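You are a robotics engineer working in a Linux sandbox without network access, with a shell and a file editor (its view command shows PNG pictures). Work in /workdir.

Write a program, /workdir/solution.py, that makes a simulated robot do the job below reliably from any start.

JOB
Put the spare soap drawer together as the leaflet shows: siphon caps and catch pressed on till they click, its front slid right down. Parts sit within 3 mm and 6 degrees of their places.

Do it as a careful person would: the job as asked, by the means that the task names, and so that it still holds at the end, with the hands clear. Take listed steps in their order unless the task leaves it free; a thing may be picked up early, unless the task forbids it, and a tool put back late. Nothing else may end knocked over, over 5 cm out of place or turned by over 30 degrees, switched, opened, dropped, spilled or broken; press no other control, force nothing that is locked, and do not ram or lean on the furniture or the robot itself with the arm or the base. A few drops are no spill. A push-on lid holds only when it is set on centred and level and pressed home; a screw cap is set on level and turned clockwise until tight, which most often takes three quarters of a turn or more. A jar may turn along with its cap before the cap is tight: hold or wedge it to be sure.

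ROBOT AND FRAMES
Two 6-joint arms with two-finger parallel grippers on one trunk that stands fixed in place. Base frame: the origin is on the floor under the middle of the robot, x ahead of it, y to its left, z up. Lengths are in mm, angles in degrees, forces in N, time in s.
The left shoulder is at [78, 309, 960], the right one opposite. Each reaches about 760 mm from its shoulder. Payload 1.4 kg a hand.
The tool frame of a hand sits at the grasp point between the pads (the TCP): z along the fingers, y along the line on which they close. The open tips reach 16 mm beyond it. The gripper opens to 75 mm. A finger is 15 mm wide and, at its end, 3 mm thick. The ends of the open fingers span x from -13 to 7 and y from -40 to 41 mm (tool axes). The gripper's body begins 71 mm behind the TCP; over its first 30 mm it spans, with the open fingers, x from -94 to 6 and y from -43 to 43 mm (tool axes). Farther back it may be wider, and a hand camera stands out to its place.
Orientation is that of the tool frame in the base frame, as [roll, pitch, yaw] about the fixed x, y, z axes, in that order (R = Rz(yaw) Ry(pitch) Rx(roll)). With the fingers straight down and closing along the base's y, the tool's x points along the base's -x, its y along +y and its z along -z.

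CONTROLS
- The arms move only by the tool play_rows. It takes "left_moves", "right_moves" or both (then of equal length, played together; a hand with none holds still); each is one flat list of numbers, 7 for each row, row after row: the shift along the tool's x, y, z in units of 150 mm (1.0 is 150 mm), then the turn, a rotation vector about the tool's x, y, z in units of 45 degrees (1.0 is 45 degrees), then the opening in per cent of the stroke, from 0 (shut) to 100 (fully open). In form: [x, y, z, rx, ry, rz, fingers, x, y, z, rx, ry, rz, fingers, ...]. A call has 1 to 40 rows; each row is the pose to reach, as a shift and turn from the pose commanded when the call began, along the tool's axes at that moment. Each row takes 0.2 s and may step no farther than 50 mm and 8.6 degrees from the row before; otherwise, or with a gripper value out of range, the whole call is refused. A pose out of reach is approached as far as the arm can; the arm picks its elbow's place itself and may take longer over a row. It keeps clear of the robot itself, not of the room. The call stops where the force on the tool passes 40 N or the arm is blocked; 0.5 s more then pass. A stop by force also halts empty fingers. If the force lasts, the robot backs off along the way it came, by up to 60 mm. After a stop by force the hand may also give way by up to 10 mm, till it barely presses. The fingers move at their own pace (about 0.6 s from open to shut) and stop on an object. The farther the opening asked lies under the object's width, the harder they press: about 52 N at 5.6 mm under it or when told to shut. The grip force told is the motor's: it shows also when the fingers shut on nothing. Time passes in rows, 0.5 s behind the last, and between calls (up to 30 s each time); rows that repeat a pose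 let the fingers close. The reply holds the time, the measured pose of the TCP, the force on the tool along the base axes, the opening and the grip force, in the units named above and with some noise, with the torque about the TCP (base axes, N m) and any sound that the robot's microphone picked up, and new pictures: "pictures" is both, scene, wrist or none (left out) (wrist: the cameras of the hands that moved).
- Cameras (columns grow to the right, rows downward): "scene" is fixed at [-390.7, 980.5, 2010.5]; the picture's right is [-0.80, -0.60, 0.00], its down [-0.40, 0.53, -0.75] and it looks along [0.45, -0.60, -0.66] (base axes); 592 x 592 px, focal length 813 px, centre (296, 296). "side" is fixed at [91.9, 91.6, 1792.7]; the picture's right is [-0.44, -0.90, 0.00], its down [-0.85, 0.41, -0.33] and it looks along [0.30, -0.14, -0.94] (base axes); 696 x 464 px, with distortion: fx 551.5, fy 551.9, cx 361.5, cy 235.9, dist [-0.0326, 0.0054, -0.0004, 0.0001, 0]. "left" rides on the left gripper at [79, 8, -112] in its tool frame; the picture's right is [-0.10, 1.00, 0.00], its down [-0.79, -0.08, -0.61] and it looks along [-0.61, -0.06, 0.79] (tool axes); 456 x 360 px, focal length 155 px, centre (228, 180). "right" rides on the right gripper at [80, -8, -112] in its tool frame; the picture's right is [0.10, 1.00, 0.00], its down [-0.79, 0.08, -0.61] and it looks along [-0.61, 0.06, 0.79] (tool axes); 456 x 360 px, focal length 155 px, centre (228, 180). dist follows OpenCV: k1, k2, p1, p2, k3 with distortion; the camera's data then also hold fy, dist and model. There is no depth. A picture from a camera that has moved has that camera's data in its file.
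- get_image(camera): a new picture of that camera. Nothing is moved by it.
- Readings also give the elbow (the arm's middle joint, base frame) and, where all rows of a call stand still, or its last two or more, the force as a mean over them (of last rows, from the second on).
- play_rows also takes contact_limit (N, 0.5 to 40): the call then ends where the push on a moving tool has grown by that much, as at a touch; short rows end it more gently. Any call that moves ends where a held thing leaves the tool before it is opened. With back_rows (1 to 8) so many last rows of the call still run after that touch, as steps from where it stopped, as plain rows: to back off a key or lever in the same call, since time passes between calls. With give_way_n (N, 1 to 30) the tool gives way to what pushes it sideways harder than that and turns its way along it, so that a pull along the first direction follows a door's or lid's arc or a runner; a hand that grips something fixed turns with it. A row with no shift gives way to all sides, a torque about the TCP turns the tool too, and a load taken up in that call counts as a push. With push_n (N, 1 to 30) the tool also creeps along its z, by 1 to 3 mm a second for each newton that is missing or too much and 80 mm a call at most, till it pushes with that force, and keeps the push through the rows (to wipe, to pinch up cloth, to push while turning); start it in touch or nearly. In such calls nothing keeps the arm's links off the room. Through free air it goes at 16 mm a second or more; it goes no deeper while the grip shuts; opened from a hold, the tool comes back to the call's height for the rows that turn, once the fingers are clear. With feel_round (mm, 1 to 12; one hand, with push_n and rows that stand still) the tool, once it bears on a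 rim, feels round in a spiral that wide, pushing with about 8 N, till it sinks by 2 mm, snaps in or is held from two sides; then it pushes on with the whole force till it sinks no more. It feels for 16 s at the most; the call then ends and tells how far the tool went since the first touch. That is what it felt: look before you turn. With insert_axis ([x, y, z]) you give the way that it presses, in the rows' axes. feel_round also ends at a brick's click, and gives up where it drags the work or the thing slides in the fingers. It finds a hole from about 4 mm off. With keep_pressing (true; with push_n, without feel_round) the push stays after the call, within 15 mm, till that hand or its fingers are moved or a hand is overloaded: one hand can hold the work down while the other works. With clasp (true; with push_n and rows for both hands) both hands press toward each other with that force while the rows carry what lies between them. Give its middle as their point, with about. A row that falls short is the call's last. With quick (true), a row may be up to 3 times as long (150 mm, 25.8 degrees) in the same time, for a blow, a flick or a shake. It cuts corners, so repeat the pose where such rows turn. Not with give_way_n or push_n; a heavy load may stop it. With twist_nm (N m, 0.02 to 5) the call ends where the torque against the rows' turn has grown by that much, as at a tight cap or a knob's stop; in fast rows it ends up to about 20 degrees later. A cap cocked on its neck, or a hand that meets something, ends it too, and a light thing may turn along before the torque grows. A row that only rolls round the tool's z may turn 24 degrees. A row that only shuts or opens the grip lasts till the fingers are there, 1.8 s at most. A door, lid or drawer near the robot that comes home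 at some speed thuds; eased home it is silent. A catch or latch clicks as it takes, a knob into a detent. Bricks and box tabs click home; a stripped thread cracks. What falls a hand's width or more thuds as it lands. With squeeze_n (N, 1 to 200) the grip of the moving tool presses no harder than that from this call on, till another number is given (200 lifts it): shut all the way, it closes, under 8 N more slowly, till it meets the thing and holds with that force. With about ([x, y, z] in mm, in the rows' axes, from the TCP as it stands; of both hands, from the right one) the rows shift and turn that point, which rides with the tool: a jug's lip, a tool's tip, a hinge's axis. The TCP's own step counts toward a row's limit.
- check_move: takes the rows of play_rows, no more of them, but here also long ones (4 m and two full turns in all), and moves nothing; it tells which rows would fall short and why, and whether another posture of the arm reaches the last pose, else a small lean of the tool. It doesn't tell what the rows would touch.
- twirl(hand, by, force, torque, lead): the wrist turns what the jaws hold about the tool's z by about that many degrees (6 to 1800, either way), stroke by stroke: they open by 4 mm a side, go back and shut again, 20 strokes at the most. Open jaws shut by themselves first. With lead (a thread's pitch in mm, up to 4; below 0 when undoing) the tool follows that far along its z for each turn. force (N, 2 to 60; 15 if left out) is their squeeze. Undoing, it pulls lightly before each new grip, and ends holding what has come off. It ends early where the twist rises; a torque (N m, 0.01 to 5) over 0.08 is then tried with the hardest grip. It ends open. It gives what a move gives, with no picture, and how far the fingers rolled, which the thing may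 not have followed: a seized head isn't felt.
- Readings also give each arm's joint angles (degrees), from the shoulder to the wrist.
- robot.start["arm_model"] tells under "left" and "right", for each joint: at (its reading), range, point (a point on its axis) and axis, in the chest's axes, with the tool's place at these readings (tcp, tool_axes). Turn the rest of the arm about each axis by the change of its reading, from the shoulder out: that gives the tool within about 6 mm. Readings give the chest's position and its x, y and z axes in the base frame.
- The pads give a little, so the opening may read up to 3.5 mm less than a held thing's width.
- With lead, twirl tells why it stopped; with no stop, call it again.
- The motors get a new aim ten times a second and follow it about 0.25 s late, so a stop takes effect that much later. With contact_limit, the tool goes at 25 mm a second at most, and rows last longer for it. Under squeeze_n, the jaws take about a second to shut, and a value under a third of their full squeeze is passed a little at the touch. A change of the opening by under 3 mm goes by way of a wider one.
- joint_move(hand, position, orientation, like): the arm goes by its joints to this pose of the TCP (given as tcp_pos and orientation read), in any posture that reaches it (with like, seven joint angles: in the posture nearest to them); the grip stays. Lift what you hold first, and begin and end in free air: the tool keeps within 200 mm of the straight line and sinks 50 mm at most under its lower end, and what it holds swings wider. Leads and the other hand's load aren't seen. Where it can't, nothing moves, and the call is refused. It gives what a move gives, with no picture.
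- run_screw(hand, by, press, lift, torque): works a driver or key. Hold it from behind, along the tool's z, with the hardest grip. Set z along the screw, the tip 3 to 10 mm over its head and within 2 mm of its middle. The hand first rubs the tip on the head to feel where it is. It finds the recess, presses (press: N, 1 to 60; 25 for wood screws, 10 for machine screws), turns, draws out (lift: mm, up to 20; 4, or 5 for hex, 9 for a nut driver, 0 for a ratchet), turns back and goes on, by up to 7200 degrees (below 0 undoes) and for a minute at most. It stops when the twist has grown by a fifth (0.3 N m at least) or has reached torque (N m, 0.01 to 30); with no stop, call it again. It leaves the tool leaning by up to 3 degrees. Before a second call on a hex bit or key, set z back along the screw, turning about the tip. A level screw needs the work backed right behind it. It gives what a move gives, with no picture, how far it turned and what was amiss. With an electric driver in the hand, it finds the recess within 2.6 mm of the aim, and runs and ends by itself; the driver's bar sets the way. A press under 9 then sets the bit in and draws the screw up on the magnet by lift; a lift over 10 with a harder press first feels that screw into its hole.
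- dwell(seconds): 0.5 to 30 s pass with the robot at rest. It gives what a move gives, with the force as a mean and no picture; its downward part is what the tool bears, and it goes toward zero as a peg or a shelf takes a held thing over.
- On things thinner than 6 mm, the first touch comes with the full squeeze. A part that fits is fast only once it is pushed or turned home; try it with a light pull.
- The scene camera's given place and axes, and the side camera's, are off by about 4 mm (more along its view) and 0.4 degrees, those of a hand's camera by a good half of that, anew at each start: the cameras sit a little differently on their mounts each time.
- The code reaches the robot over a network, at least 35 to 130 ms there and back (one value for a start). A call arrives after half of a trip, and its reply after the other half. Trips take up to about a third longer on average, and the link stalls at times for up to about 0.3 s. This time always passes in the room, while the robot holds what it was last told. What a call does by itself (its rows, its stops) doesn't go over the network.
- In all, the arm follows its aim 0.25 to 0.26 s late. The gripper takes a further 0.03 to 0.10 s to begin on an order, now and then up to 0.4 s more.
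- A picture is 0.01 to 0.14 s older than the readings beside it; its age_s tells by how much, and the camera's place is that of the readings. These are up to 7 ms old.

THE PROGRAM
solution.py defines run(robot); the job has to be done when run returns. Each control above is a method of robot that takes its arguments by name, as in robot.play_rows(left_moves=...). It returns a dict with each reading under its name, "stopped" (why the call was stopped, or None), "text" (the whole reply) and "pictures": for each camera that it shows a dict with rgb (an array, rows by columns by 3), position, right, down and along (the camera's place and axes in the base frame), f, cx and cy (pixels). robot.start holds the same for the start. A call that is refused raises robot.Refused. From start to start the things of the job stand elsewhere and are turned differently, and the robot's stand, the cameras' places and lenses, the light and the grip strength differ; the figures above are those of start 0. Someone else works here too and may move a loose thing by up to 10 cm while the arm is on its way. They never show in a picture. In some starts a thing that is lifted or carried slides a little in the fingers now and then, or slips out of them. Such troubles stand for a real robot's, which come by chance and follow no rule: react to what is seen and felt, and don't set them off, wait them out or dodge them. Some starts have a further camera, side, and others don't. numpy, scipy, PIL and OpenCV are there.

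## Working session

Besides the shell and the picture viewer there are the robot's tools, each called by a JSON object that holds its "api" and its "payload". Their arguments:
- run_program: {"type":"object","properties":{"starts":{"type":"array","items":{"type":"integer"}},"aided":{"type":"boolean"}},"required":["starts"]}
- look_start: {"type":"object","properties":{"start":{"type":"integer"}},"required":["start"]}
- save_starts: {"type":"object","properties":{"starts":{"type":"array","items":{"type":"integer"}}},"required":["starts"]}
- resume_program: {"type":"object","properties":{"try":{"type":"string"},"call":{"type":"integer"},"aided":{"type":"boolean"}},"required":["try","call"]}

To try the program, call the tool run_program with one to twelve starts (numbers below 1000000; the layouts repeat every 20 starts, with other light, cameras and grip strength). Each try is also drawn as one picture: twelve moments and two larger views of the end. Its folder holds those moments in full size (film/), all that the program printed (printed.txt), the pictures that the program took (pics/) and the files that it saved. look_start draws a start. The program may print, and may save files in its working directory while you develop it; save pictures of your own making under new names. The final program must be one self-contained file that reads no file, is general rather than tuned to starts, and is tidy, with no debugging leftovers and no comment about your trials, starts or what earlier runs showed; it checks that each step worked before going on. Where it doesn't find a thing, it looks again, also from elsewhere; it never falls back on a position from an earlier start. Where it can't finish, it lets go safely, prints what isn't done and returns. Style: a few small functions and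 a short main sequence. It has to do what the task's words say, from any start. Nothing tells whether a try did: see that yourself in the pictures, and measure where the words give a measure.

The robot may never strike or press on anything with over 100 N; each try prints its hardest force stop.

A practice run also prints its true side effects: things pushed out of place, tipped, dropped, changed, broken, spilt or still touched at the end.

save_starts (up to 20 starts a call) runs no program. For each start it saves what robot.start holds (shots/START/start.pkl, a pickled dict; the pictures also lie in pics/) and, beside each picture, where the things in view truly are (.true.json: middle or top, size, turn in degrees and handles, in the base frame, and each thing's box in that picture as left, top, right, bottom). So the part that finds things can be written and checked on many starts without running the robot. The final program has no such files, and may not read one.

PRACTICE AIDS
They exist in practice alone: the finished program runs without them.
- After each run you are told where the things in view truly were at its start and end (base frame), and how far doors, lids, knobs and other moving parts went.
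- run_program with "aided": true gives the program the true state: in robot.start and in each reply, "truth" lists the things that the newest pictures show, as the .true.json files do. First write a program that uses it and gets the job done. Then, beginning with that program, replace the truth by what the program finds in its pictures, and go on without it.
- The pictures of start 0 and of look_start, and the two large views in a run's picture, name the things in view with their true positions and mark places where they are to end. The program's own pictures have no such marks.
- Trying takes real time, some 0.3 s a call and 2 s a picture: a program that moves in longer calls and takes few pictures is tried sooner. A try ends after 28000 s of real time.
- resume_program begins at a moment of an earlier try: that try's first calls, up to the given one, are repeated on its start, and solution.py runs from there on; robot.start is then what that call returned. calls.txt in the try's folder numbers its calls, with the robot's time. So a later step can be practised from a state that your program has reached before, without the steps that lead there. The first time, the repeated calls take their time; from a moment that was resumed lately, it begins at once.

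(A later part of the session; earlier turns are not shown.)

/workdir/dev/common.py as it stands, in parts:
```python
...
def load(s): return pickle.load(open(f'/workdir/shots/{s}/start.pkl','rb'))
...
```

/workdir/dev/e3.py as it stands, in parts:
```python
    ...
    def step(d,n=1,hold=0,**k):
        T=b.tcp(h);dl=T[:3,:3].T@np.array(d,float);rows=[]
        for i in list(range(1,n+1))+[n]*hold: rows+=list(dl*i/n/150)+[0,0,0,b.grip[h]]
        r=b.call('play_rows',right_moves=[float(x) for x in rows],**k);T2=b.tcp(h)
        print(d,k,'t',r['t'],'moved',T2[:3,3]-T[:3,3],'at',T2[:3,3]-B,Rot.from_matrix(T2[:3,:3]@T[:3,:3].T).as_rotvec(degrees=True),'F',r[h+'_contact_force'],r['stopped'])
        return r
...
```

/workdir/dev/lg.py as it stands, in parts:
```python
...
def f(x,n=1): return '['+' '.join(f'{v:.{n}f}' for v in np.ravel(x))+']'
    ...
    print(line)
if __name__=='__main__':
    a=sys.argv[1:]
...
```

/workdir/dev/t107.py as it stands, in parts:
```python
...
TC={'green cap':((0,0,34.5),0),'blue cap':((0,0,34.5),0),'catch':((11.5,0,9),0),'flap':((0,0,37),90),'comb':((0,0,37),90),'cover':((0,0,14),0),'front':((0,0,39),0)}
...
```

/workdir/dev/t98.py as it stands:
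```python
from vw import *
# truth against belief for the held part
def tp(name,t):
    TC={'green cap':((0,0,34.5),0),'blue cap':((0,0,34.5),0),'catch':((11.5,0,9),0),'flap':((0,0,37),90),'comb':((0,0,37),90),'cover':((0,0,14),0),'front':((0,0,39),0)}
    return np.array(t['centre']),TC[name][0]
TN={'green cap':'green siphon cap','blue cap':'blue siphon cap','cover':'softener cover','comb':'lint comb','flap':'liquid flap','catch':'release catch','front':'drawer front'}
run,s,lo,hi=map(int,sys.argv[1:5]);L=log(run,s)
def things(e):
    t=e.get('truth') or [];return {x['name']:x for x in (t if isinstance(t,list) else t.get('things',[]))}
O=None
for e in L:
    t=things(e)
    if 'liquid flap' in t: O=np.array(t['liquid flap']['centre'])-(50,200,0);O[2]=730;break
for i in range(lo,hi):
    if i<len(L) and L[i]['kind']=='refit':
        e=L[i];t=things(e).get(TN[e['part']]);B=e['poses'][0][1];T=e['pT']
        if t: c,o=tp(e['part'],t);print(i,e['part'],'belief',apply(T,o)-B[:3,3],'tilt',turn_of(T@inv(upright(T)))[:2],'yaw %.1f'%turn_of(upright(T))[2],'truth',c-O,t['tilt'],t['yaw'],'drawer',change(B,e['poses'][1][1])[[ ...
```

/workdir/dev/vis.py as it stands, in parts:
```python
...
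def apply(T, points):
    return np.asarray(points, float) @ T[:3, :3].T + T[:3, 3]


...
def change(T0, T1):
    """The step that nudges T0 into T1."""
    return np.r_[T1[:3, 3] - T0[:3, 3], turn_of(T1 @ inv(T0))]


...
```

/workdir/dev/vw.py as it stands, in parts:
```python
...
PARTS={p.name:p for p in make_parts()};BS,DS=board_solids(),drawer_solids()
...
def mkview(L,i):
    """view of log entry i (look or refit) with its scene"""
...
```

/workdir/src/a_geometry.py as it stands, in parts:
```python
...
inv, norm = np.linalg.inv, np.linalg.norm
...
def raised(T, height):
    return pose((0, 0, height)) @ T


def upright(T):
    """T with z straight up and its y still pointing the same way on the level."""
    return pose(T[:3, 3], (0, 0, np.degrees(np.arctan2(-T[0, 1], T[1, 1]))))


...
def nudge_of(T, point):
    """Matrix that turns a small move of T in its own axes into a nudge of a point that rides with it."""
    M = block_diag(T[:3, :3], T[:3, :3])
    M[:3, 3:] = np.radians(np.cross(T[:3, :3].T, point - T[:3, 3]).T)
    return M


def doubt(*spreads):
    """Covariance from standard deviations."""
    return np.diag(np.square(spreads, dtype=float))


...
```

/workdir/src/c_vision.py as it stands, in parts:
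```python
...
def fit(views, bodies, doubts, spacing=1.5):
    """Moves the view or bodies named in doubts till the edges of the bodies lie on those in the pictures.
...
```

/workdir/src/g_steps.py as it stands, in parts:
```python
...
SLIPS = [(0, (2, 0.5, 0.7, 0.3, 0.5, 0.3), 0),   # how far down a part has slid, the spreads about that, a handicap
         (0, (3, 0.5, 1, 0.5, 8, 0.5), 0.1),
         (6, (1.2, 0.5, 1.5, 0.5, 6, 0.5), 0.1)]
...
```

```bash
cd /workdir/dev; cat > t132.py <<'E'
from vw import *
from lg import f
from t107 import TC
import pickle
V={'cur':SLIPS,
 'a':[SLIPS[0],(6,(1.2,.5,1.5,.5,3,.5),.1)],
 'b':[SLIPS[0],(5,(1.2,.5,1.5,.5,2.5,.5),.06)],
 'c':[SLIPS[0],(5,(1.2,.5,1.5,.5,1.5,.5),.06)],
}
def replay(D,slips,cur=False):
    R=[]
    for d in D:
        v=mkview([dict(d['L'][0],kind='look'),d['L'][1],d['L'][2]],2);e=d['L'][1];part=v.named[d['name']];P=PARTS[d['name']];tool=e['T']
        if d['n']==1: gripped=d['g0']
        P.T=tool@gripped;res=[]
        for slide,spreads,handicap in (slips if not P.low else slips[:1+cur]):
            part.T=start=raised(tool@gripped,-slide);lever=nudge_of(upright(tool),start[:3,3])
            spread=lever@doubt(*spreads)@lever.T+doubt(0,0,0,0,0,4*P.clicks)
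            share=fit([v],[part],{part:spread},1).shares[0];step=change(start,part.T)
            res.append((share-handicap-.01*step@inv(spread)@step,handicap,inv(tool)@part.T,share))
        _,slipped,grip,_=max(res,key=lambda r:r[0]);sl=change(gripped,grip)
        if slipped: gripped=grip
        T=tool@grip;B=d['L'][2]['poses'][0][1];t=d['t']
        err=(apply(T,TC[d['name']][0])-B[:3,3]-(np.array(t['centre'])-d['O']))@upright(tool)[:3,:3]
        R.append((*err,np.degrees(np.arccos(T[2,2]))-t['tilt'],bool(slipped),*sl[[0,2,4]],res[0][3],res[-1][3]))
    return np.array(R)
if __name__=='__main__':
  for name in sys.argv[1].split(','):
    D=[d for d in pickle.load(open(f'g_{name}.pkl','rb')) if d['run']>=27 and d['t']['tilt']<30];first={(d['run'],d['s']) for d in D if d['n']==1};D=[d for d in D if (d['run'],d['s']) in first]
    for k in sys.argv[2].split(','):
        R=replay(D,V[k],k=='cur');bad=(abs(R[:,0])>2.5)|(abs(R[:,2])>3.2)|(abs(R[:,3])>2.2)
        print(name,k,len(R),'rms',f(np.sqrt((R[:,:4]**2).mean(0)),2),'slipped',R[:,4].sum(),'bad',bad.sum(),flush=True)
        if len(sys.argv)>3:
          for d,r,b in zip(D,R,bad):
            if b or r[4]: print('   ',d['run'],d['s'],d['i'],d['n'],d['touched'],f(r[:4]),'S' if r[4] else '-',f(r[5:8]),f(r[8:],2),'tilt',d['t']['tilt'],d['nxt'])
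E
(OMP_NUM_THREADS=1 python t132.py front cur,a,b,c v > f1.txt 2>&1 &  OMP_NUM_THREADS=1 python t132.py cover cur,a,b,c v > f2.txt 2>&1; wait); cat f1.txt f2.txt
```

```text
front cur 173 rms [1.02 1.13 1.94 1.30] slipped 10.0 bad 28
    27 3007 797 3 1 [0.3 0.1 6.6 -0.5] - [1.0 1.0 -0.2] [0.64 0.65] tilt 1 ('stop', 6, np.False_)
    27 3007 843 4 2 [-0.5 0.2 7.4 0.1] - [1.5 0.9 0.2] [0.67 0.68] tilt 0 ('stop', 7, np.False_)
    27 3007 885 5 3 [1.4 0.1 7.5 3.1] S [-2.7 0.5 -3.7] [0.64 0.69] tilt 1 ('stop', 7, np.False_)
    27 3007 928 6 4 [1.4 0.6 7.6 4.4] - [-0.2 0.3 -0.2] [0.66 0.72] tilt 0 ('stop', 56, np.False_)
    27 3007 949 7 5 [2.2 0.1 1.4 4.6] S [-0.3 5.9 -0.2] [0.62 0.74] tilt 0 ('stop', 55, np.False_)
    27 3007 966 8 6 [2.8 1.7 1.5 3.9] - [0.5 0.5 0.4] [0.71 0.69] tilt 1 ('stop', 56, np.False_)
    27 3007 988 9 7 [2.9 1.8 1.9 4.9] - [-0.3 0.1 -0.0] [0.68 0.68] tilt 0 ('stop', 1, np.False_)
    27 3020 715 1 0 [-1.5 -0.2 -4.1 0.5] S [0.6 6.0 -1.4] [0.69 0.82] tilt 1 ('plan', 0, None)
    28 5011 1163 1 0 [-0.7 -0.1 5.5 0.6] - [-0.3 0.3 -0.3] [0.67 0.64] tilt 1 ('plan', 0, None)
    28 5011 1208 1 0 [0.7 0.9 2.7 1.3] S [-2.9 -1.2 -2.9] [0.63 0.66] tilt 2 ('stop', 55, np.False_)
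    28 5011 1218 2 0 [1.1 0.3 4.0 1.5] - [-0.1 -0.6 -0.0] [0.68 0.72] tilt 1 ('stop', 55, np.False_)
    28 5011 1238 3 1 [0.8 0.5 3.7 1.6] - [-0.0 -0.4 -0.0] [0.71 0.75] tilt 1 ('stop', 2, np.False_)
    28 5016 739 1 0 [0.7 -0.3 -6.5 0.6] S [3.5 5.8 0.9] [0.60 0.73] tilt 0 ('stop', -6, np.False_)
    28 5016 750 2 0 [-0.0 -0.8 -6.1 -0.9] - [-0.0 -0.1 -0.1] [0.74 0.55] tilt 1 ('stop', -6, np.False_)
    29 6000 737 1 0 [-3.4 -0.1 0.3 0.8] - [-0.9 -0.1 -0.4] [0.48 0.49] tilt 0 ('stop', 10, np.False_)
    29 6000 750 2 0 [-1.4 -0.7 -5.0 1.3] S [-3.5 5.6 -2.7] [0.44 0.60] tilt 1 ('stop', 10, np.False_)
    29 6015 522 1 0 [-3.8 -0.8 3.7 0.8] - [1.1 -0.9 -0.3] [0.71 0.71] tilt 0 ('plan', 0, None)
    32 6204 611 1 0 [0.2 0.8 -0.0 0.3] S [-0.4 4.8 -1.1] [0.68 0.78] tilt 1 ('stop', 54, np.False_)
    32 6215 757 5 3 [-1.0 0.8 -3.5 0.2] - [-0.4 0.6 -0.0] [0.70 0.71] tilt 4 ('stop', 53, np.False_)
    32 6215 925 1 0 [1.1 1.7 0.3 1.2] S [-1.5 5.0 -2.3] [0.62 0.75] tilt 2 ('stop', 54, np.False_)
    33 6300 703 1 0 [-3.3 -0.8 0.6 0.6] - [1.8 -0.2 -0.1] [0.77 0.82] tilt 0 ('plan', 0, None)
    33 6306 580 2 0 [0.2 0.4 1.5 -0.4] S [0.2 4.7 -0.2] [0.61 0.76] tilt 1 ('stop', 1, np.False_)
    33 6314 634 1 0 [4.2 1.0 1.9 4.0] S [-6.6 0.1 -5.1] [0.63 0.66] tilt 1 ('stop', 61, np.False_)
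    33 6314 653 2 0 [2.9 0.8 1.4 -3.3] - [1.1 -0.1 -0.0] [0.69 0.77] tilt 4 ('stop', 61, np.False_)
    33 6314 670 3 1 [2.6 1.4 1.6 -3.9] - [1.2 -0.0 0.1] [0.67 0.73] tilt 4 ('stop', 60, np.False_)
    33 6314 692 4 2 [2.8 0.9 1.6 -3.8] - [1.1 -0.1 -0.0] [0.68 0.72] tilt 4 ('stop', 30, np.False_)
    33 6314 723 5 3 [2.0 2.5 1.0 -4.3] - [1.0 0.2 -0.0] [0.72 0.74] tilt 5 ('stop', 56, np.False_)
    33 6314 743 6 4 [2.2 1.1 1.9 -4.4] - [1.3 -0.3 0.2] [0.69 0.74] tilt 5 ('stop', 56, np.False_)
    33 6314 763 7 5 [1.6 0.7 1.6 -3.7] - [1.3 -0.2 0.3] [0.67 0.72] tilt 4 ('stop', 58, np.False_)
    33 6314 781 8 6 [1.7 1.6 1.4 -3.8] - [1.2 -0.3 0.2] [0.72 0.76] tilt 4 ('stop', 29, np.False_)
    33 6314 815 9 7 [1.8 1.3 0.7 -3.6] - [1.0 0.1 0.0] [0.71 0.75] tilt 4 ('stop', 56, np.False_)
    33 6314 833 10 8 [1.0 2.0 -4.6 -2.1] - [1.2 0.2 0.3] [0.71 0.75] tilt 6 None
front a 173 rms [0.75 1.10 1.77 0.61] slipped 6.0 bad 12
    27 3007 797 3 1 [0.3 0.2 6.6 -0.5] - [1.0 1.0 -0.2] [0.64 0.65] tilt 1 ('stop', 6, np.False_)
    27 3007 843 4 2 [-0.5 0.5 7.4 0.5] - [1.5 0.9 0.1] [0.72 0.65] tilt 0 ('stop', 7, np.False_)
    27 3007 885 5 3 [-0.3 -0.2 7.0 -0.9] - [1.9 0.7 0.4] [0.63 0.70] tilt 1 ('stop', 7, np.False_)
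    27 3007 928 6 4 [-0.4 0.6 1.6 0.3] S [2.5 6.5 0.7] [0.59 0.68] tilt 0 ('stop', 56, np.False_)
    28 5011 1163 1 0 [-0.7 -0.1 5.5 0.6] - [-0.3 0.3 -0.3] [0.67 0.65] tilt 1 ('plan', 0, None)
    28 5016 739 1 0 [0.7 -0.3 -6.6 0.6] S [3.5 5.8 0.9] [0.60 0.72] tilt 0 ('stop', -6, np.False_)
    28 5016 750 2 0 [-0.0 -0.8 -6.1 -0.9] - [-0.0 -0.1 -0.1] [0.74 0.61] tilt 1 ('stop', -6, np.False_)
    29 6000 737 1 0 [-3.4 -0.1 0.3 0.8] - [-1.0 -0.1 -0.4] [0.48 0.51] tilt 0 ('stop', 10, np.False_)
    29 6000 750 2 0 [-1.4 -0.8 -5.2 1.3] S [-3.5 5.8 -2.8] [0.45 0.61] tilt 1 ('stop', 10, np.False_)
    29 6015 522 1 0 [-3.8 -0.8 3.7 0.8] - [1.1 -0.9 -0.3] [0.72 0.72] tilt 0 ('plan', 0, None)
    32 6204 611 1 0 [0.2 0.8 -0.0 0.3] S [-0.4 4.8 -1.1] [0.71 0.78] tilt 1 ('stop', 54, np.False_)
    32 6215 757 5 3 [-1.0 0.8 -3.4 0.1] - [-0.4 0.6 -0.0] [0.69 0.71] tilt 4 ('stop', 53, np.False_)
    32 6215 925 1 0 [1.1 1.7 0.3 1.1] S [-1.4 5.1 -2.2] [0.63 0.74] tilt 2 ('stop', 54, np.False_)
    33 6300 703 1 0 [-3.3 -0.8 0.5 0.6] - [2.0 -0.1 -0.0] [0.76 0.84] tilt 0 ('plan', 0, None)
    33 6306 580 2 0 [0.2 0.4 1.5 -0.4] S [0.2 4.7 -0.2] [0.63 0.76] tilt 1 ('stop', 1, np.False_)
    33 6314 833 10 8 [-1.0 1.7 -4.6 0.2] - [-0.4 0.3 -0.3] [0.80 0.73] tilt 6 None
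front b 173 rms [0.77 1.14 1.79 0.65] slipped 7.0 bad 12
    27 3007 797 3 1 [0.3 0.1 6.6 -0.5] - [1.0 1.1 -0.2] [0.64 0.63] tilt 1 ('stop', 6, np.False_)
    27 3007 843 4 2 [-0.5 0.2 7.4 0.1] - [1.5 0.9 0.2] [0.67 0.62] tilt 0 ('stop', 7, np.False_)
    27 3007 885 5 3 [-0.7 0.3 1.7 -0.4] S [2.3 6.1 -0.2] [0.59 0.69] tilt 1 ('stop', 7, np.False_)
    27 3008 576 1 0 [0.8 0.1 -4.3 -0.8] S [0.3 4.9 0.2] [0.57 0.66] tilt 1 ('stop', 0, np.False_)
    27 3008 590 2 0 [0.5 -0.7 -4.4 -0.6] - [-0.1 0.3 0.0] [0.66 0.69] tilt 1 ('stop', 0, np.False_)
    28 5011 1163 1 0 [-0.7 -0.1 5.5 0.6] - [-0.3 0.3 -0.3] [0.67 0.69] tilt 1 ('plan', 0, None)
    29 6000 737 1 0 [-3.5 -0.1 0.3 0.8] - [-0.9 -0.1 -0.3] [0.49 0.52] tilt 0 ('stop', 10, np.False_)
    29 6015 522 1 0 [-3.8 -0.8 3.7 0.8] - [1.1 -0.9 -0.3] [0.71 0.72] tilt 0 ('plan', 0, None)
    32 6204 611 1 0 [0.2 0.7 0.2 0.3] S [-0.3 4.6 -1.1] [0.70 0.78] tilt 1 ('stop', 54, np.False_)
    32 6215 757 5 3 [-1.0 0.8 -3.5 0.2] - [-0.4 0.6 -0.0] [0.70 0.70] tilt 4 ('stop', 53, np.False_)
    32 6215 925 1 0 [1.0 1.6 0.6 1.0] S [-1.4 4.7 -2.2] [0.64 0.72] tilt 2 ('stop', 54, np.False_)
    33 6300 703 1 0 [1.0 -0.9 -3.4 3.2] S [-4.2 4.2 -3.1] [0.76 0.84] tilt 0 ('plan', 0, None)
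    33 6306 580 2 0 [0.2 0.4 1.6 -0.5] S [0.3 4.6 -0.2] [0.61 0.76] tilt 1 ('stop', 1, np.False_)
    33 6314 634 1 0 [1.2 1.0 -2.8 0.1] S [0.4 4.5 0.2] [0.63 0.71] tilt 1 ('stop', 61, np.False_)
    33 6314 723 5 3 [-0.2 2.6 -3.3 -0.1] - [-0.5 0.1 -0.4] [0.75 0.71] tilt 5 ('stop', 56, np.False_)
    33 6314 815 9 7 [-0.3 1.5 -3.6 0.7] - [-0.6 -0.0 -0.4] [0.74 0.68] tilt 4 ('stop', 56, np.False_)
    33 6314 833 10 8 [-1.1 2.2 -8.6 -0.0] - [-0.6 -0.3 -0.3] [0.76 0.74] tilt 6 None
front c 173 rms [0.74 1.13 1.78 0.60] slipped 10.0 bad 14
    27 3007 797 3 1 [0.3 0.1 6.6 -0.5] - [1.0 1.0 -0.2] [0.64 0.63] tilt 1 ('stop', 6, np.False_)
    27 3007 843 4 2 [-0.5 0.5 7.4 0.5] - [1.5 0.9 0.1] [0.72 0.60] tilt 0 ('stop', 7, np.False_)
    27 3007 885 5 3 [-0.1 0.2 1.5 -0.4] S [2.3 6.3 0.8] [0.61 0.71] tilt 1 ('stop', 7, np.False_)
    27 3007 966 8 6 [0.6 1.2 -1.6 -0.6] S [0.9 3.3 0.4] [0.61 0.76] tilt 1 ('stop', 56, np.False_)
    27 3008 576 1 0 [0.9 0.1 -4.4 -0.8] S [0.3 5.0 0.2] [0.57 0.66] tilt 1 ('stop', 0, np.False_)
    27 3008 590 2 0 [0.5 -0.7 -4.5 -0.6] - [-0.0 0.4 -0.0] [0.66 0.69] tilt 1 ('stop', 0, np.False_)
    27 3020 715 1 0 [-1.6 -0.2 -3.9 0.5] S [0.6 5.8 -1.4] [0.69 0.79] tilt 1 ('plan', 0, None)
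    28 5011 1163 1 0 [-0.7 -0.1 5.5 0.6] - [-0.3 0.3 -0.3] [0.67 0.69] tilt 1 ('plan', 0, None)
    28 5016 739 1 0 [0.6 -0.3 -4.5 0.6] S [3.4 3.7 0.8] [0.61 0.68] tilt 0 ('stop', -6, np.False_)
    28 5016 750 2 0 [-0.1 -0.8 -3.8 -0.6] - [-0.0 -0.3 -0.0] [0.68 0.73] tilt 1 ('stop', -6, np.False_)
    29 6000 737 1 0 [-3.4 -0.1 0.3 0.8] - [-0.9 -0.1 -0.4] [0.49 0.50] tilt 0 ('stop', 10, np.False_)
    29 6000 750 2 0 [-0.6 -0.4 -3.5 -0.1] S [-3.3 4.2 -1.2] [0.44 0.59] tilt 1 ('stop', 10, np.False_)
    29 6015 522 1 0 [-3.8 -0.8 3.7 0.8] - [1.1 -0.9 -0.3] [0.71 0.72] tilt 0 ('plan', 0, None)
    32 6204 611 1 0 [0.1 0.7 0.2 0.3] S [-0.3 4.6 -1.1] [0.70 0.78] tilt 1 ('stop', 54, np.False_)
    32 6215 757 5 3 [-1.0 0.8 -3.5 0.2] - [-0.4 0.6 -0.0] [0.70 0.70] tilt 4 ('stop', 53, np.False_)
    32 6215 925 1 0 [1.0 1.6 0.6 0.9] S [-1.3 4.7 -2.1] [0.64 0.72] tilt 2 ('stop', 54, np.False_)
    33 6300 703 1 0 [-3.3 -0.8 0.5 0.6] - [2.0 -0.1 -0.0] [0.76 0.84] tilt 0 ('plan', 0, None)
    33 6306 580 2 0 [0.2 0.4 1.6 -0.5] S [0.3 4.6 -0.2] [0.61 0.76] tilt 1 ('stop', 1, np.False_)
    33 6314 653 2 0 [0.7 0.8 -2.0 0.6] S [0.2 3.5 0.1] [0.65 0.76] tilt 4 ('stop', 61, np.False_)
    33 6314 833 10 8 [-1.0 2.2 -7.7 -0.2] - [-0.7 -0.2 -0.4] [0.77 0.71] tilt 6 None
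cover cur 173 rms [1.06 1.03 1.02 0.67] slipped 9.0 bad 13
    27 3016 292 1 0 [-0.2 2.6 -0.4 -2.9] - [-0.3 1.8 -0.4] [0.73 0.72] tilt 3 ('stop', 10, np.False_)
    27 3016 305 2 0 [0.1 1.9 0.2 -2.8] - [-0.2 0.9 -0.4] [0.66 0.74] tilt 3 ('stop', 10, np.False_)
    28 5000 313 1 0 [-0.1 -0.0 -0.5 -0.1] S [-2.3 4.0 -3.3] [0.63 0.76] tilt 3 ('stop', 1, np.False_)
    28 5011 224 1 0 [1.8 0.4 -2.3 -2.6] S [-0.6 4.9 0.5] [0.67 0.75] tilt 3 ('stop', -1, np.False_)
    28 5011 235 2 0 [2.4 -0.1 -4.4 -2.5] S [-1.1 2.2 0.3] [0.63 0.81] tilt 3 ('stop', -1, np.False_)
    28 5014 391 6 4 [-0.4 1.1 -0.2 0.7] S [1.4 4.2 1.7] [0.72 0.77] tilt 1 ('stop', 8, np.False_)
    29 6004 227 1 0 [0.2 -0.1 -0.3 0.3] S [0.7 4.6 -3.8] [0.59 0.73] tilt 3 ('stop', -1, np.False_)
    29 6019 228 2 0 [0.8 1.4 3.5 -1.0] - [0.9 0.0 -0.6] [0.69 0.66] tilt 1 ('stop', -1, np.False_)
    33 6304 238 1 0 [1.1 0.5 -0.8 0.9] S [1.9 1.8 -2.4] [0.80 0.81] tilt 1 ('stop', 7, np.False_)
    33 6306 255 2 0 [-0.0 0.9 0.3 0.8] S [-1.6 -0.2 -1.5] [0.70 0.67] tilt 1 ('stop', 0, np.False_)
    33 6314 316 4 2 [1.2 0.5 -1.3 0.5] S [-0.7 4.6 -3.3] [0.65 0.77] tilt 3 ('stop', -1, np.False_)
    33 6317 223 1 0 [3.9 -4.2 -0.9 0.2] - [1.1 0.4 -0.2] [0.76 0.72] tilt 0 ('stop', 29, np.False_)
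    33 6317 234 2 0 [3.1 -3.6 -0.8 0.2] - [1.0 0.6 -0.2] [0.77 0.75] tilt 0 ('stop', 29, np.False_)
    33 6317 280 4 2 [3.4 -0.4 0.1 0.9] - [1.0 0.4 -0.3] [0.75 0.73] tilt 0 ('stop', 31, np.False_)
    33 6317 325 6 4 [2.9 -0.2 -0.4 0.3] - [1.2 0.1 -0.1] [0.68 0.71] tilt 0 ('stop', 28, np.False_)
    33 6317 342 7 5 [3.3 0.1 -0.7 0.2] - [1.1 0.4 -0.2] [0.74 0.73] tilt 0 ('stop', 29, np.False_)
    33 6317 363 8 6 [3.7 -0.1 -0.2 0.2] - [1.1 0.2 -0.0] [0.71 0.72] tilt 0 ('stop', 29, np.False_)
    33 6317 478 1 0 [2.8 0.4 -2.5 -1.3] S [-1.0 5.0 -0.5] [0.60 0.69] tilt 2 ('stop', 1, np.False_)
    33 6317 486 2 0 [2.8 0.5 -2.8 -0.6] - [0.1 0.0 0.1] [0.67 0.72] tilt 1 ('stop', 1, np.False_)
cover a 173 rms [1.06 1.02 1.07 0.67] slipped 9.0 bad 13
    27 3016 292 1 0 [-0.2 2.6 -0.4 -2.9] - [-0.3 1.8 -0.4] [0.73 0.72] tilt 3 ('stop', 10, np.False_)
    27 3016 305 2 0 [0.5 1.3 -2.4 -2.9] S [-0.5 3.5 -0.7] [0.67 0.75] tilt 3 ('stop', 10, np.False_)
    28 5000 313 1 0 [-0.1 -0.0 -0.5 -0.2] S [-2.2 4.0 -3.3] [0.66 0.76] tilt 3 ('stop', 1, np.False_)
    28 5011 224 1 0 [1.8 0.4 -2.3 -2.7] S [-0.6 4.9 0.5] [0.67 0.76] tilt 3 ('stop', -1, np.False_)
    28 5011 235 2 0 [2.4 -0.1 -4.3 -2.6] S [-1.1 2.2 0.2] [0.63 0.83] tilt 3 ('stop', -1, np.False_)
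    28 5014 429 7 5 [-1.4 0.4 -1.3 0.4] S [1.0 5.4 1.1] [0.71 0.73] tilt 0 ('stop', -1, np.False_)
    29 6004 227 1 0 [0.2 -0.0 -0.3 0.2] S [0.8 4.6 -3.8] [0.56 0.74] tilt 3 ('stop', -1, np.False_)
    29 6019 228 2 0 [0.8 1.4 3.5 -1.0] - [0.9 0.0 -0.6] [0.70 0.66] tilt 1 ('stop', -1, np.False_)
    33 6304 238 1 0 [1.3 0.5 -1.7 -0.1] S [2.2 2.6 -1.5] [0.80 0.82] tilt 1 ('stop', 7, np.False_)
    33 6314 316 4 2 [1.3 0.5 -1.5 -0.2] S [-0.6 4.8 -2.7] [0.64 0.76] tilt 3 ('stop', -1, np.False_)
    33 6317 223 1 0 [3.9 -4.2 -0.9 0.2] - [1.1 0.4 -0.2] [0.76 0.72] tilt 0 ('stop', 29, np.False_)
    33 6317 234 2 0 [3.1 -3.6 -0.8 0.2] - [1.0 0.6 -0.2] [0.77 0.75] tilt 0 ('stop', 29, np.False_)
    33 6317 280 4 2 [3.4 -0.4 0.1 0.9] - [1.0 0.4 -0.3] [0.75 0.73] tilt 0 ('stop', 31, np.False_)
    33 6317 325 6 4 [2.9 -0.2 -0.4 0.3] - [1.2 0.1 -0.1] [0.67 0.69] tilt 0 ('stop', 28, np.False_)
    33 6317 342 7 5 [3.3 0.1 -0.7 0.2] - [1.1 0.4 -0.2] [0.74 0.71] tilt 0 ('stop', 29, np.False_)
    33 6317 363 8 6 [3.7 -0.1 -0.2 0.2] - [1.1 0.2 -0.0] [0.71 0.70] tilt 0 ('stop', 29, np.False_)
    33 6317 478 1 0 [2.8 0.5 -2.5 -1.4] S [-1.0 5.0 -0.4] [0.62 0.70] tilt 2 ('stop', 1, np.False_)
    33 6317 486 2 0 [2.8 0.5 -2.9 -0.6] - [0.1 0.0 0.1] [0.67 0.73] tilt 1 ('stop', 1, np.False_)
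cover b 173 rms [1.05 1.01 1.06 0.67] slipped 9.0 bad 13
    27 3016 292 1 0 [-0.2 2.6 -0.4 -2.9] - [-0.3 1.8 -0.4] [0.73 0.72] tilt 3 ('stop', 10, np.False_)
    27 3016 305 2 0 [0.5 1.3 -2.1 -2.9] S [-0.5 3.2 -0.6] [0.67 0.72] tilt 3 ('stop', 10, np.False_)
    28 5000 313 1 0 [-0.3 -0.0 -0.5 -0.1] S [-2.1 4.0 -3.3] [0.65 0.73] tilt 3 ('stop', 1, np.False_)
    28 5011 224 1 0 [1.7 0.4 -1.7 -2.7] S [-0.5 4.3 0.5] [0.67 0.78] tilt 3 ('stop', -1, np.False_)
    28 5011 235 2 0 [2.1 0.7 -0.8 -2.7] - [-0.7 -0.7 0.1] [0.71 0.70] tilt 3 ('stop', -1, np.False_)
    28 5014 239 1 0 [0.1 0.7 -2.6 -1.5] S [0.8 3.9 -0.6] [0.63 0.69] tilt 2 ('stop', 9, np.False_)
    28 5014 429 7 5 [-1.0 0.1 -2.8 1.4] S [-0.2 3.0 0.8] [0.70 0.76] tilt 0 ('stop', -1, np.False_)
    29 6004 227 1 0 [0.2 -0.0 -0.3 0.2] S [0.8 4.5 -3.7] [0.51 0.73] tilt 3 ('stop', -1, np.False_)
    29 6019 228 2 0 [0.8 1.4 3.5 -1.0] - [0.9 0.0 -0.6] [0.69 0.68] tilt 1 ('stop', -1, np.False_)
    33 6304 238 1 0 [1.2 0.4 -1.6 -0.0] S [2.2 2.6 -1.5] [0.81 0.81] tilt 1 ('stop', 7, np.False_)
    33 6314 316 4 2 [1.2 0.5 -1.4 0.0] S [-0.6 4.6 -2.8] [0.65 0.77] tilt 3 ('stop', -1, np.False_)
    33 6317 223 1 0 [3.9 -4.2 -0.9 0.2] - [1.1 0.4 -0.2] [0.76 0.74] tilt 0 ('stop', 29, np.False_)
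    33 6317 234 2 0 [3.1 -3.6 -0.8 0.2] - [1.0 0.6 -0.2] [0.77 0.74] tilt 0 ('stop', 29, np.False_)
    33 6317 280 4 2 [3.4 -0.4 0.1 0.9] - [1.0 0.4 -0.3] [0.75 0.74] tilt 0 ('stop', 31, np.False_)
    33 6317 325 6 4 [2.9 -0.2 -0.4 0.3] - [1.2 0.1 -0.1] [0.68 0.72] tilt 0 ('stop', 28, np.False_)
    33 6317 342 7 5 [3.3 0.1 -0.7 0.2] - [1.1 0.4 -0.2] [0.74 0.73] tilt 0 ('stop', 29, np.False_)
    33 6317 363 8 6 [3.7 -0.1 -0.2 0.2] - [1.1 0.2 -0.0] [0.71 0.73] tilt 0 ('stop', 29, np.False_)
    33 6317 478 1 0 [2.7 0.6 -1.6 -0.2] S [-1.2 4.1 -1.6] [0.61 0.70] tilt 2 ('stop', 1, np.False_)
    33 6317 486 2 0 [2.6 0.7 -1.6 0.0] - [0.0 -0.3 -0.1] [0.72 0.68] tilt 1 ('stop', 1, np.False_)
cover c 173 rms [1.06 1.01 1.07 0.72] slipped 8.0 bad 13
    27 3016 292 1 0 [-0.2 2.6 -0.4 -2.9] - [-0.3 1.8 -0.4] [0.73 0.73] tilt 3 ('stop', 10, np.False_)
    27 3016 305 2 0 [0.4 1.3 -2.1 -2.9] S [-0.4 3.2 -0.5] [0.66 0.72] tilt 3 ('stop', 10, np.False_)
    28 5000 313 1 0 [-0.2 -0.0 -0.6 -0.5] S [-2.1 4.1 -3.0] [0.64 0.73] tilt 3 ('stop', 1, np.False_)
    28 5011 224 1 0 [1.7 0.4 -1.7 -2.7] S [-0.5 4.3 0.4] [0.67 0.78] tilt 3 ('stop', -1, np.False_)
    28 5011 235 2 0 [2.1 0.8 -0.7 -2.7] - [-0.6 -0.8 0.1] [0.72 0.74] tilt 3 ('stop', -1, np.False_)
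    28 5014 239 1 0 [0.1 0.7 -2.5 -1.6] S [0.9 3.8 -0.4] [0.63 0.69] tilt 2 ('stop', 9, np.False_)
    29 6004 227 1 0 [0.1 -0.3 -1.4 -1.8] S [1.7 5.4 -1.8] [0.55 0.69] tilt 3 ('stop', -1, np.False_)
    29 6019 228 2 0 [0.8 1.4 3.5 -1.0] - [0.9 0.0 -0.6] [0.70 0.67] tilt 1 ('stop', -1, np.False_)
    33 6304 238 1 0 [1.2 0.5 -1.7 -0.2] S [2.3 2.6 -1.4] [0.80 0.80] tilt 1 ('stop', 7, np.False_)
    33 6314 316 4 2 [1.3 0.4 -1.7 -0.9] S [-0.4 5.0 -1.9] [0.64 0.74] tilt 3 ('stop', -1, np.False_)
    33 6317 223 1 0 [3.9 -4.2 -0.9 0.2] - [1.1 0.4 -0.2] [0.76 0.75] tilt 0 ('stop', 29, np.False_)
    33 6317 234 2 0 [3.1 -3.6 -0.8 0.2] - [1.0 0.6 -0.2] [0.77 0.75] tilt 0 ('stop', 29, np.False_)
    33 6317 280 4 2 [3.4 -0.4 0.1 0.9] - [1.0 0.4 -0.3] [0.75 0.73] tilt 0 ('stop', 31, np.False_)
    33 6317 325 6 4 [2.9 -0.2 -0.4 0.3] - [1.2 0.1 -0.1] [0.68 0.66] tilt 0 ('stop', 28, np.False_)
    33 6317 342 7 5 [3.3 0.1 -0.7 0.2] - [1.1 0.4 -0.2] [0.74 0.74] tilt 0 ('stop', 29, np.False_)
    33 6317 363 8 6 [3.7 -0.1 -0.2 0.2] - [1.1 0.2 -0.0] [0.71 0.69] tilt 0 ('stop', 29, np.False_)
    33 6317 478 1 0 [2.8 0.5 -2.4 -1.3] S [-1.0 4.9 -0.5] [0.61 0.69] tilt 2 ('stop', 1, np.False_)
    33 6317 486 2 0 [2.8 0.5 -2.8 -0.7] - [0.1 0.1 0.1] [0.66 0.73] tilt 1 ('stop', 1, np.False_)
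```

```bash
cd /workdir/dev; python lg.py 33 | cut -c1-700; python t98.py 33 6317 190 490
```

```text
== start 6300 t 1000 cpu 56
 <2 board 0.82> F10green:0.83 F11blue :0.79 F13catch:0.92 F14front:0.84 F23cover:0.97t7
#26 green r5: s89:0.6*
#100 blue  r4: s176:0.8*
#187 cover l4 STOP:
#239 cover r4: r244:0.46 TROUBLE245 it is not where it was F260cover:0.92
#263 cover r4: s339:-1.3
#350 comb l4: s439:-1.2
#449 flap l8: s531:-1.1
#542 catch r4 STOP: <565 ground -0.2 F4>
#596 catch l7: <619 ground 0.0 F5> s662:-1.8*
#672 front r5 STOP:
#719 front r5: s800:0.5
== start 6301 t 819 cpu 41
 <3 board 0.82> F11green:0.78 F12blue :0.81 F14catch:0.97 F15front:0.85 F24cover:0.92t12
#27 green r4: s96:1.1*
#107 blue  r3: s185:-0.7*
#195 cover r8 STOP:
#250 cover r4: s315:-0.4
#325 comb l3: s404:0.7
#415 flap l4: s498:-0.6
#509 catch r8: <532 ground -0.3 F5> g544[3.5 -0.9 -0.1] s572:-0.9*
#583 front r5: s661:0.4
== start 6303 t 922 cpu 80
 <3 board 0.71> F11green:0.72 F12blue :0.58 F14catch:0.89 F15front:0.67?0.72 F24cover:0.91
#27 green l4: U39[-0.2 0.9 -2.6] s105:-0.8* r110:0.48
#115 blue  r4: s196:-0.7*
#207 cover l10 STOP:
#255 cover l3: s331:-0.0
#342 comb l3: s423:1.5
#432 flap l3: s509:0.5
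#519 catch l5: <548 ground 1.8 F5> s587:0.5*
#596 front r5 STOP: U616[-0.1 -0.1 -4.6] TROUBLE617 the hand is caught on something F630front:0.64?0.98 F639front:0.42 F649front:0.77
#652 front r8: s733:0.9
== start 6304 t 828 cpu 46
 <2 board 0.92> F10green:0.74 F11blue :0.79 F13catch:0.93 F14front:0.79?0.95 F23cover:0.96t6 F33front:0.80
#36 green r3: s105:0.2*
#116 blue  r3: s192:-0.7*
#202 cover l8: L205[0.8 0.5][1.6 1.9 -0.1]!3 P238[1.9 1.9 -2.4] s277:6.8 s309:8.6 s330:31.0 s370:-1.2
#380 comb l3: s451:0.6
#462 flap l4: s537:5.9
#547 catch r8: <570 ground 0.7 F8> s613:-0.5*
#624 front r5: s696:1.0
== start 6306 t 765 cpu 33
 <3 board 0.71> F11green:0.78 F12blue :0.80 F14catch:0.77 F15front:0.76 F24cover:0.95t12
#27 green r7: s106:0.6*
#117 blue  r4: s195:-1.4*
#206 cover l7: s282:-0.5
#292 comb l3: s372:-0.4
#381 flap l4: s459:6.9
#469 catch l9: <492 ground 0.7 F4> s531:0.2*
#540 front r5: G580[0.2 4.7 -0.2] s620:1.2
== start 6308 t 772 cpu 40
 <3 board 0.78> F11green:0.75 F12blue :0.35 F13cover:0.97 F14catch:0.80 F15front:0.80?0.71 F33blue :0.75
#36 green r4: s113:0.1*
#124 blue  r3: s203:-0.5*
#214 cover r8: s295:-0.5
#305 comb l3: s375:0.0
#384 flap l4: s458:-0.0
#469 catch r6: <489 ground -1.8 F5> s537:0.3*
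#548 front r5: s625:1.2
== start 6309 t 738 cpu 33
 <2 board 0.76> F10green:0.79 F11blue :0.82 F13catch:0.81 F14front:0.81 F23cover:0.97t7
#26 green r4: s102:0.3*
#113 blue  r3: s187:0.4*
#198 cover l7: s272:-1.5
#283 comb l3: s357:-0.4
#367 flap l4: s444:6.1
#454 catch r8: <477 ground -0.6 F6> s517:-1.5*
#528 front r5: s579:54.9 s624:-0.5
== start 6312 t 612 cpu 38
 <3 board 0.69> F11green:0.66 F12blue :0.74 F14catch:0.83t5 F15front:0.71 F24cover:0.97t6
#27 green r4: s111:-0.3*
#122 blue  r4: s195:-0.0*
#206 cover l8: s284:0.4
#295 comb l3: s370:5.2
#379 flap l4: s465:-0.5
#476 catch r8: r480:0.00 TROUBLE481 it is not where it was F495catch:0.93t177
== start 6314 t 1064 cpu 59
 <3 board 0.78> F11green:0.80 F12blue :0.81 F14catch:0.69 F15front:0.81 F24cover:0.92t6
#27 green r5: s107:-0.2*
#118 blue  r4: s189:0.7*
#200 cover l4: s281:7.0 s311:7.1 G316[-0.7 4.6 -3.3] s355:-1.4
#365 comb l3: s431:0.3
#440 flap l3: s521:-0.1
#531 catch l7: <554 ground -0.1 F5> s596:-1.0*
#605 front r5: P634[-6.6 0.1 -5.1] s665:61.0 s687:59.8 s712:29.5 s733:55.7 s754:55.7 s773:58.4 s805:28.9 s822:56.0 TROUBLE824 it does not go in L832[0.9 0.5][-0.4 0.8 -6.0]!3 L843[0.4 0.4][0.0 0.0 0.0]!6 L845[0.8 0.3][0.0 0.0 0.0]!6 L847[0.6 0.5][-1.2 -1.9 1.9]!6 F848front:0.55?0.93 L852[0.8 0.2][0.0 0.0 0.0]!6 L854[0.9 0.2][0.0 0.0 0.0]!6 L856[0.9 0.2][-0.7 1.3 -2.5]!6 F857front:0.65?0.76t85
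== start 6316 t 856 cpu 46
 <3 board 0.81> L4[0.7 0.8][9.6 -3.0 7.6]!2 F11green:0.78 F12blue :0.78 F14catch:0.93 F15front:0.84 F24cover:0.98t21
#27 green r4: s101:0.1*
#112 blue  r3: s181:-0.2*
#192 cover l15 STOP:
#243 cover l4: s321:-0.7
#332 comb l3: s401:0.1
#410 flap l3: s485:0.8
#495 catch l6: <523 ground -0.4 F5> s564:-1.5*
#573 front r5 STOP:
#619 front r5: s694:0.2
== start 6317 t 1038 cpu 47
 <3 board 0.74> F11green:0.63 F12blue :0.78 F14catch:0.88 F15front:0.79?0.72 F24cover:0.97t7
#27 green r5: s104:0.1*
#115 blue  r4: s181:0.3*
#192 cover l5: L195[0.8 0.5][2.8 0.8 0.8]!6 s251:28.8 s274:30.0 s295:30.7 s317:29.8 s336:28.5 s355:28.8 s384:29.4 s407:28.6 TROUBLE409 it does not go in F439cover:0.97t7
#442 cover l8: L445[0.8 0.4][0.4 1.8 0.1]!6 G478[-1.0 5.0 -0.5] s522:1.1
#532 comb l3: s605:0.4
#614 flap l3: s692:-0.6
#703 catch l7: <736 ground 1.2 F4> P767[-1.3 0.1 -6.2] s779:9.4 s798:0.4*
#807 front r5: s882:1.0
== start 6319 t 817 cpu 34
 <3 board 0.74> F11green:0.71 F12blue :0.80 F14catch:0.95?0.73 F15front:0.81 F24cover:0.96t16
#27 green r4: s103:-0.9*
#113 blue  r3: s183:-0.5*
#194 cover l11: s255:29.5 s292:8.1 s332:-1.2
#343 comb l3: s423:0.1
#434 flap l4: s510:-0.1
#521 catch r11: <539 ground 8.3 F6> s585:0.2*
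#595 front r5: s653:54.6 s690:0.5
196 cover belief [-41.26 273.27  21.44] tilt [-7.51 -0.74] yaw -98.9 truth [-41. 273.  20.] 7 -99.0 drawer [-5.19 -2.11  1.39]
206 cover belief [-41.64 272.91  20.66] tilt [-6.92 -0.57] yaw -99.0 truth [-41. 273.  20.] 7 -99.0 drawer [-5.19 -2.11  1.39]
224 cover belief [ 36.89 -52.98 112.07] tilt [0.   0.23] yaw -88.5 truth [ 41. -49. 113.] 0 -90.0 drawer [-4.87 -2.07  1.25]
235 cover belief [ 36.42 -53.06  93.18] tilt [0.11 0.16] yaw -90.2 truth [ 40. -50.  94.] 0 -92.0 drawer [-4.61 -2.14  1.31]
259 cover belief [ 36.8  -53.8   93.88] tilt [0.19 0.18] yaw -90.0 truth [ 40. -52.  95.] 0 -92.0 drawer [-3.69 -1.98  1.2 ]
281 cover belief [ 40.55 -56.37  97.12] tilt [-0.1  -0.86] yaw -90.8 truth [ 41. -53.  97.] 0 -92.0 drawer [-0.83 -1.77  0.21]
302 cover belief [ 38.71 -53.29  93.19] tilt [0.48 0.24] yaw -91.6 truth [ 39. -52.  93.] 1 -92.0 drawer [ 0.43 -1.37  0.07]
326 cover belief [ 42.68 -53.87  94.62] tilt [-0.05  0.32] yaw -91.5 truth [ 43. -51.  95.] 0 -92.0 drawer [ 0.82 -1.48  0.03]
343 cover belief [ 41.98 -54.27  96.26] tilt [ 0.04 -0.16] yaw -91.4 truth [ 42. -51.  97.] 0 -91.0 drawer [ 0.9  -1.86 -0.02]
364 cover belief [ 42.78 -57.73  95.83] tilt [ 0.11 -0.12] yaw -91.4 truth [ 43. -54.  96.] 0 -91.0 drawer [ 1.   -2.05 -0.02]
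393 cover belief [ 40.67 -52.2   93.3 ] tilt [0.1  0.39] yaw -91.6 truth [ 40. -51.  94.] 0 -92.0 drawer [ 1.25 -1.54 -0.06]
415 cover belief [-38.   270.55  57.53] tilt [-7.17 -0.9 ] yaw -99.2 truth [-38. 271.  58.] 8 -99.0 drawer [ 1.56 -1.57 -0.1 ]
446 cover belief [-39.91 273.81  21.64] tilt [-7.34 -0.28] yaw -98.6 truth [-40. 274.  20.] 7 -99.0 drawer [ 0.29 -1.32  0.02]
456 cover belief [-40.39 274.21  20.82] tilt [-6.66 -0.35] yaw -98.3 truth [-40. 274.  20.] 7 -99.0 drawer [ 0.29 -1.32  0.02]
479 cover belief [ 39.45 -56.82 113.5 ] tilt [-0.66  0.17] yaw -90.0 truth [ 39. -54. 116.] 2 -90.0 drawer [ 0.44 -1.57 -0.13]
487 cover belief [ 37.46 -54.78  94.16] tilt [0.3  0.18] yaw -90.0 truth [ 37. -52.  97.] 1 -90.0 drawer [ 0.78 -1.57 -0.09]
```

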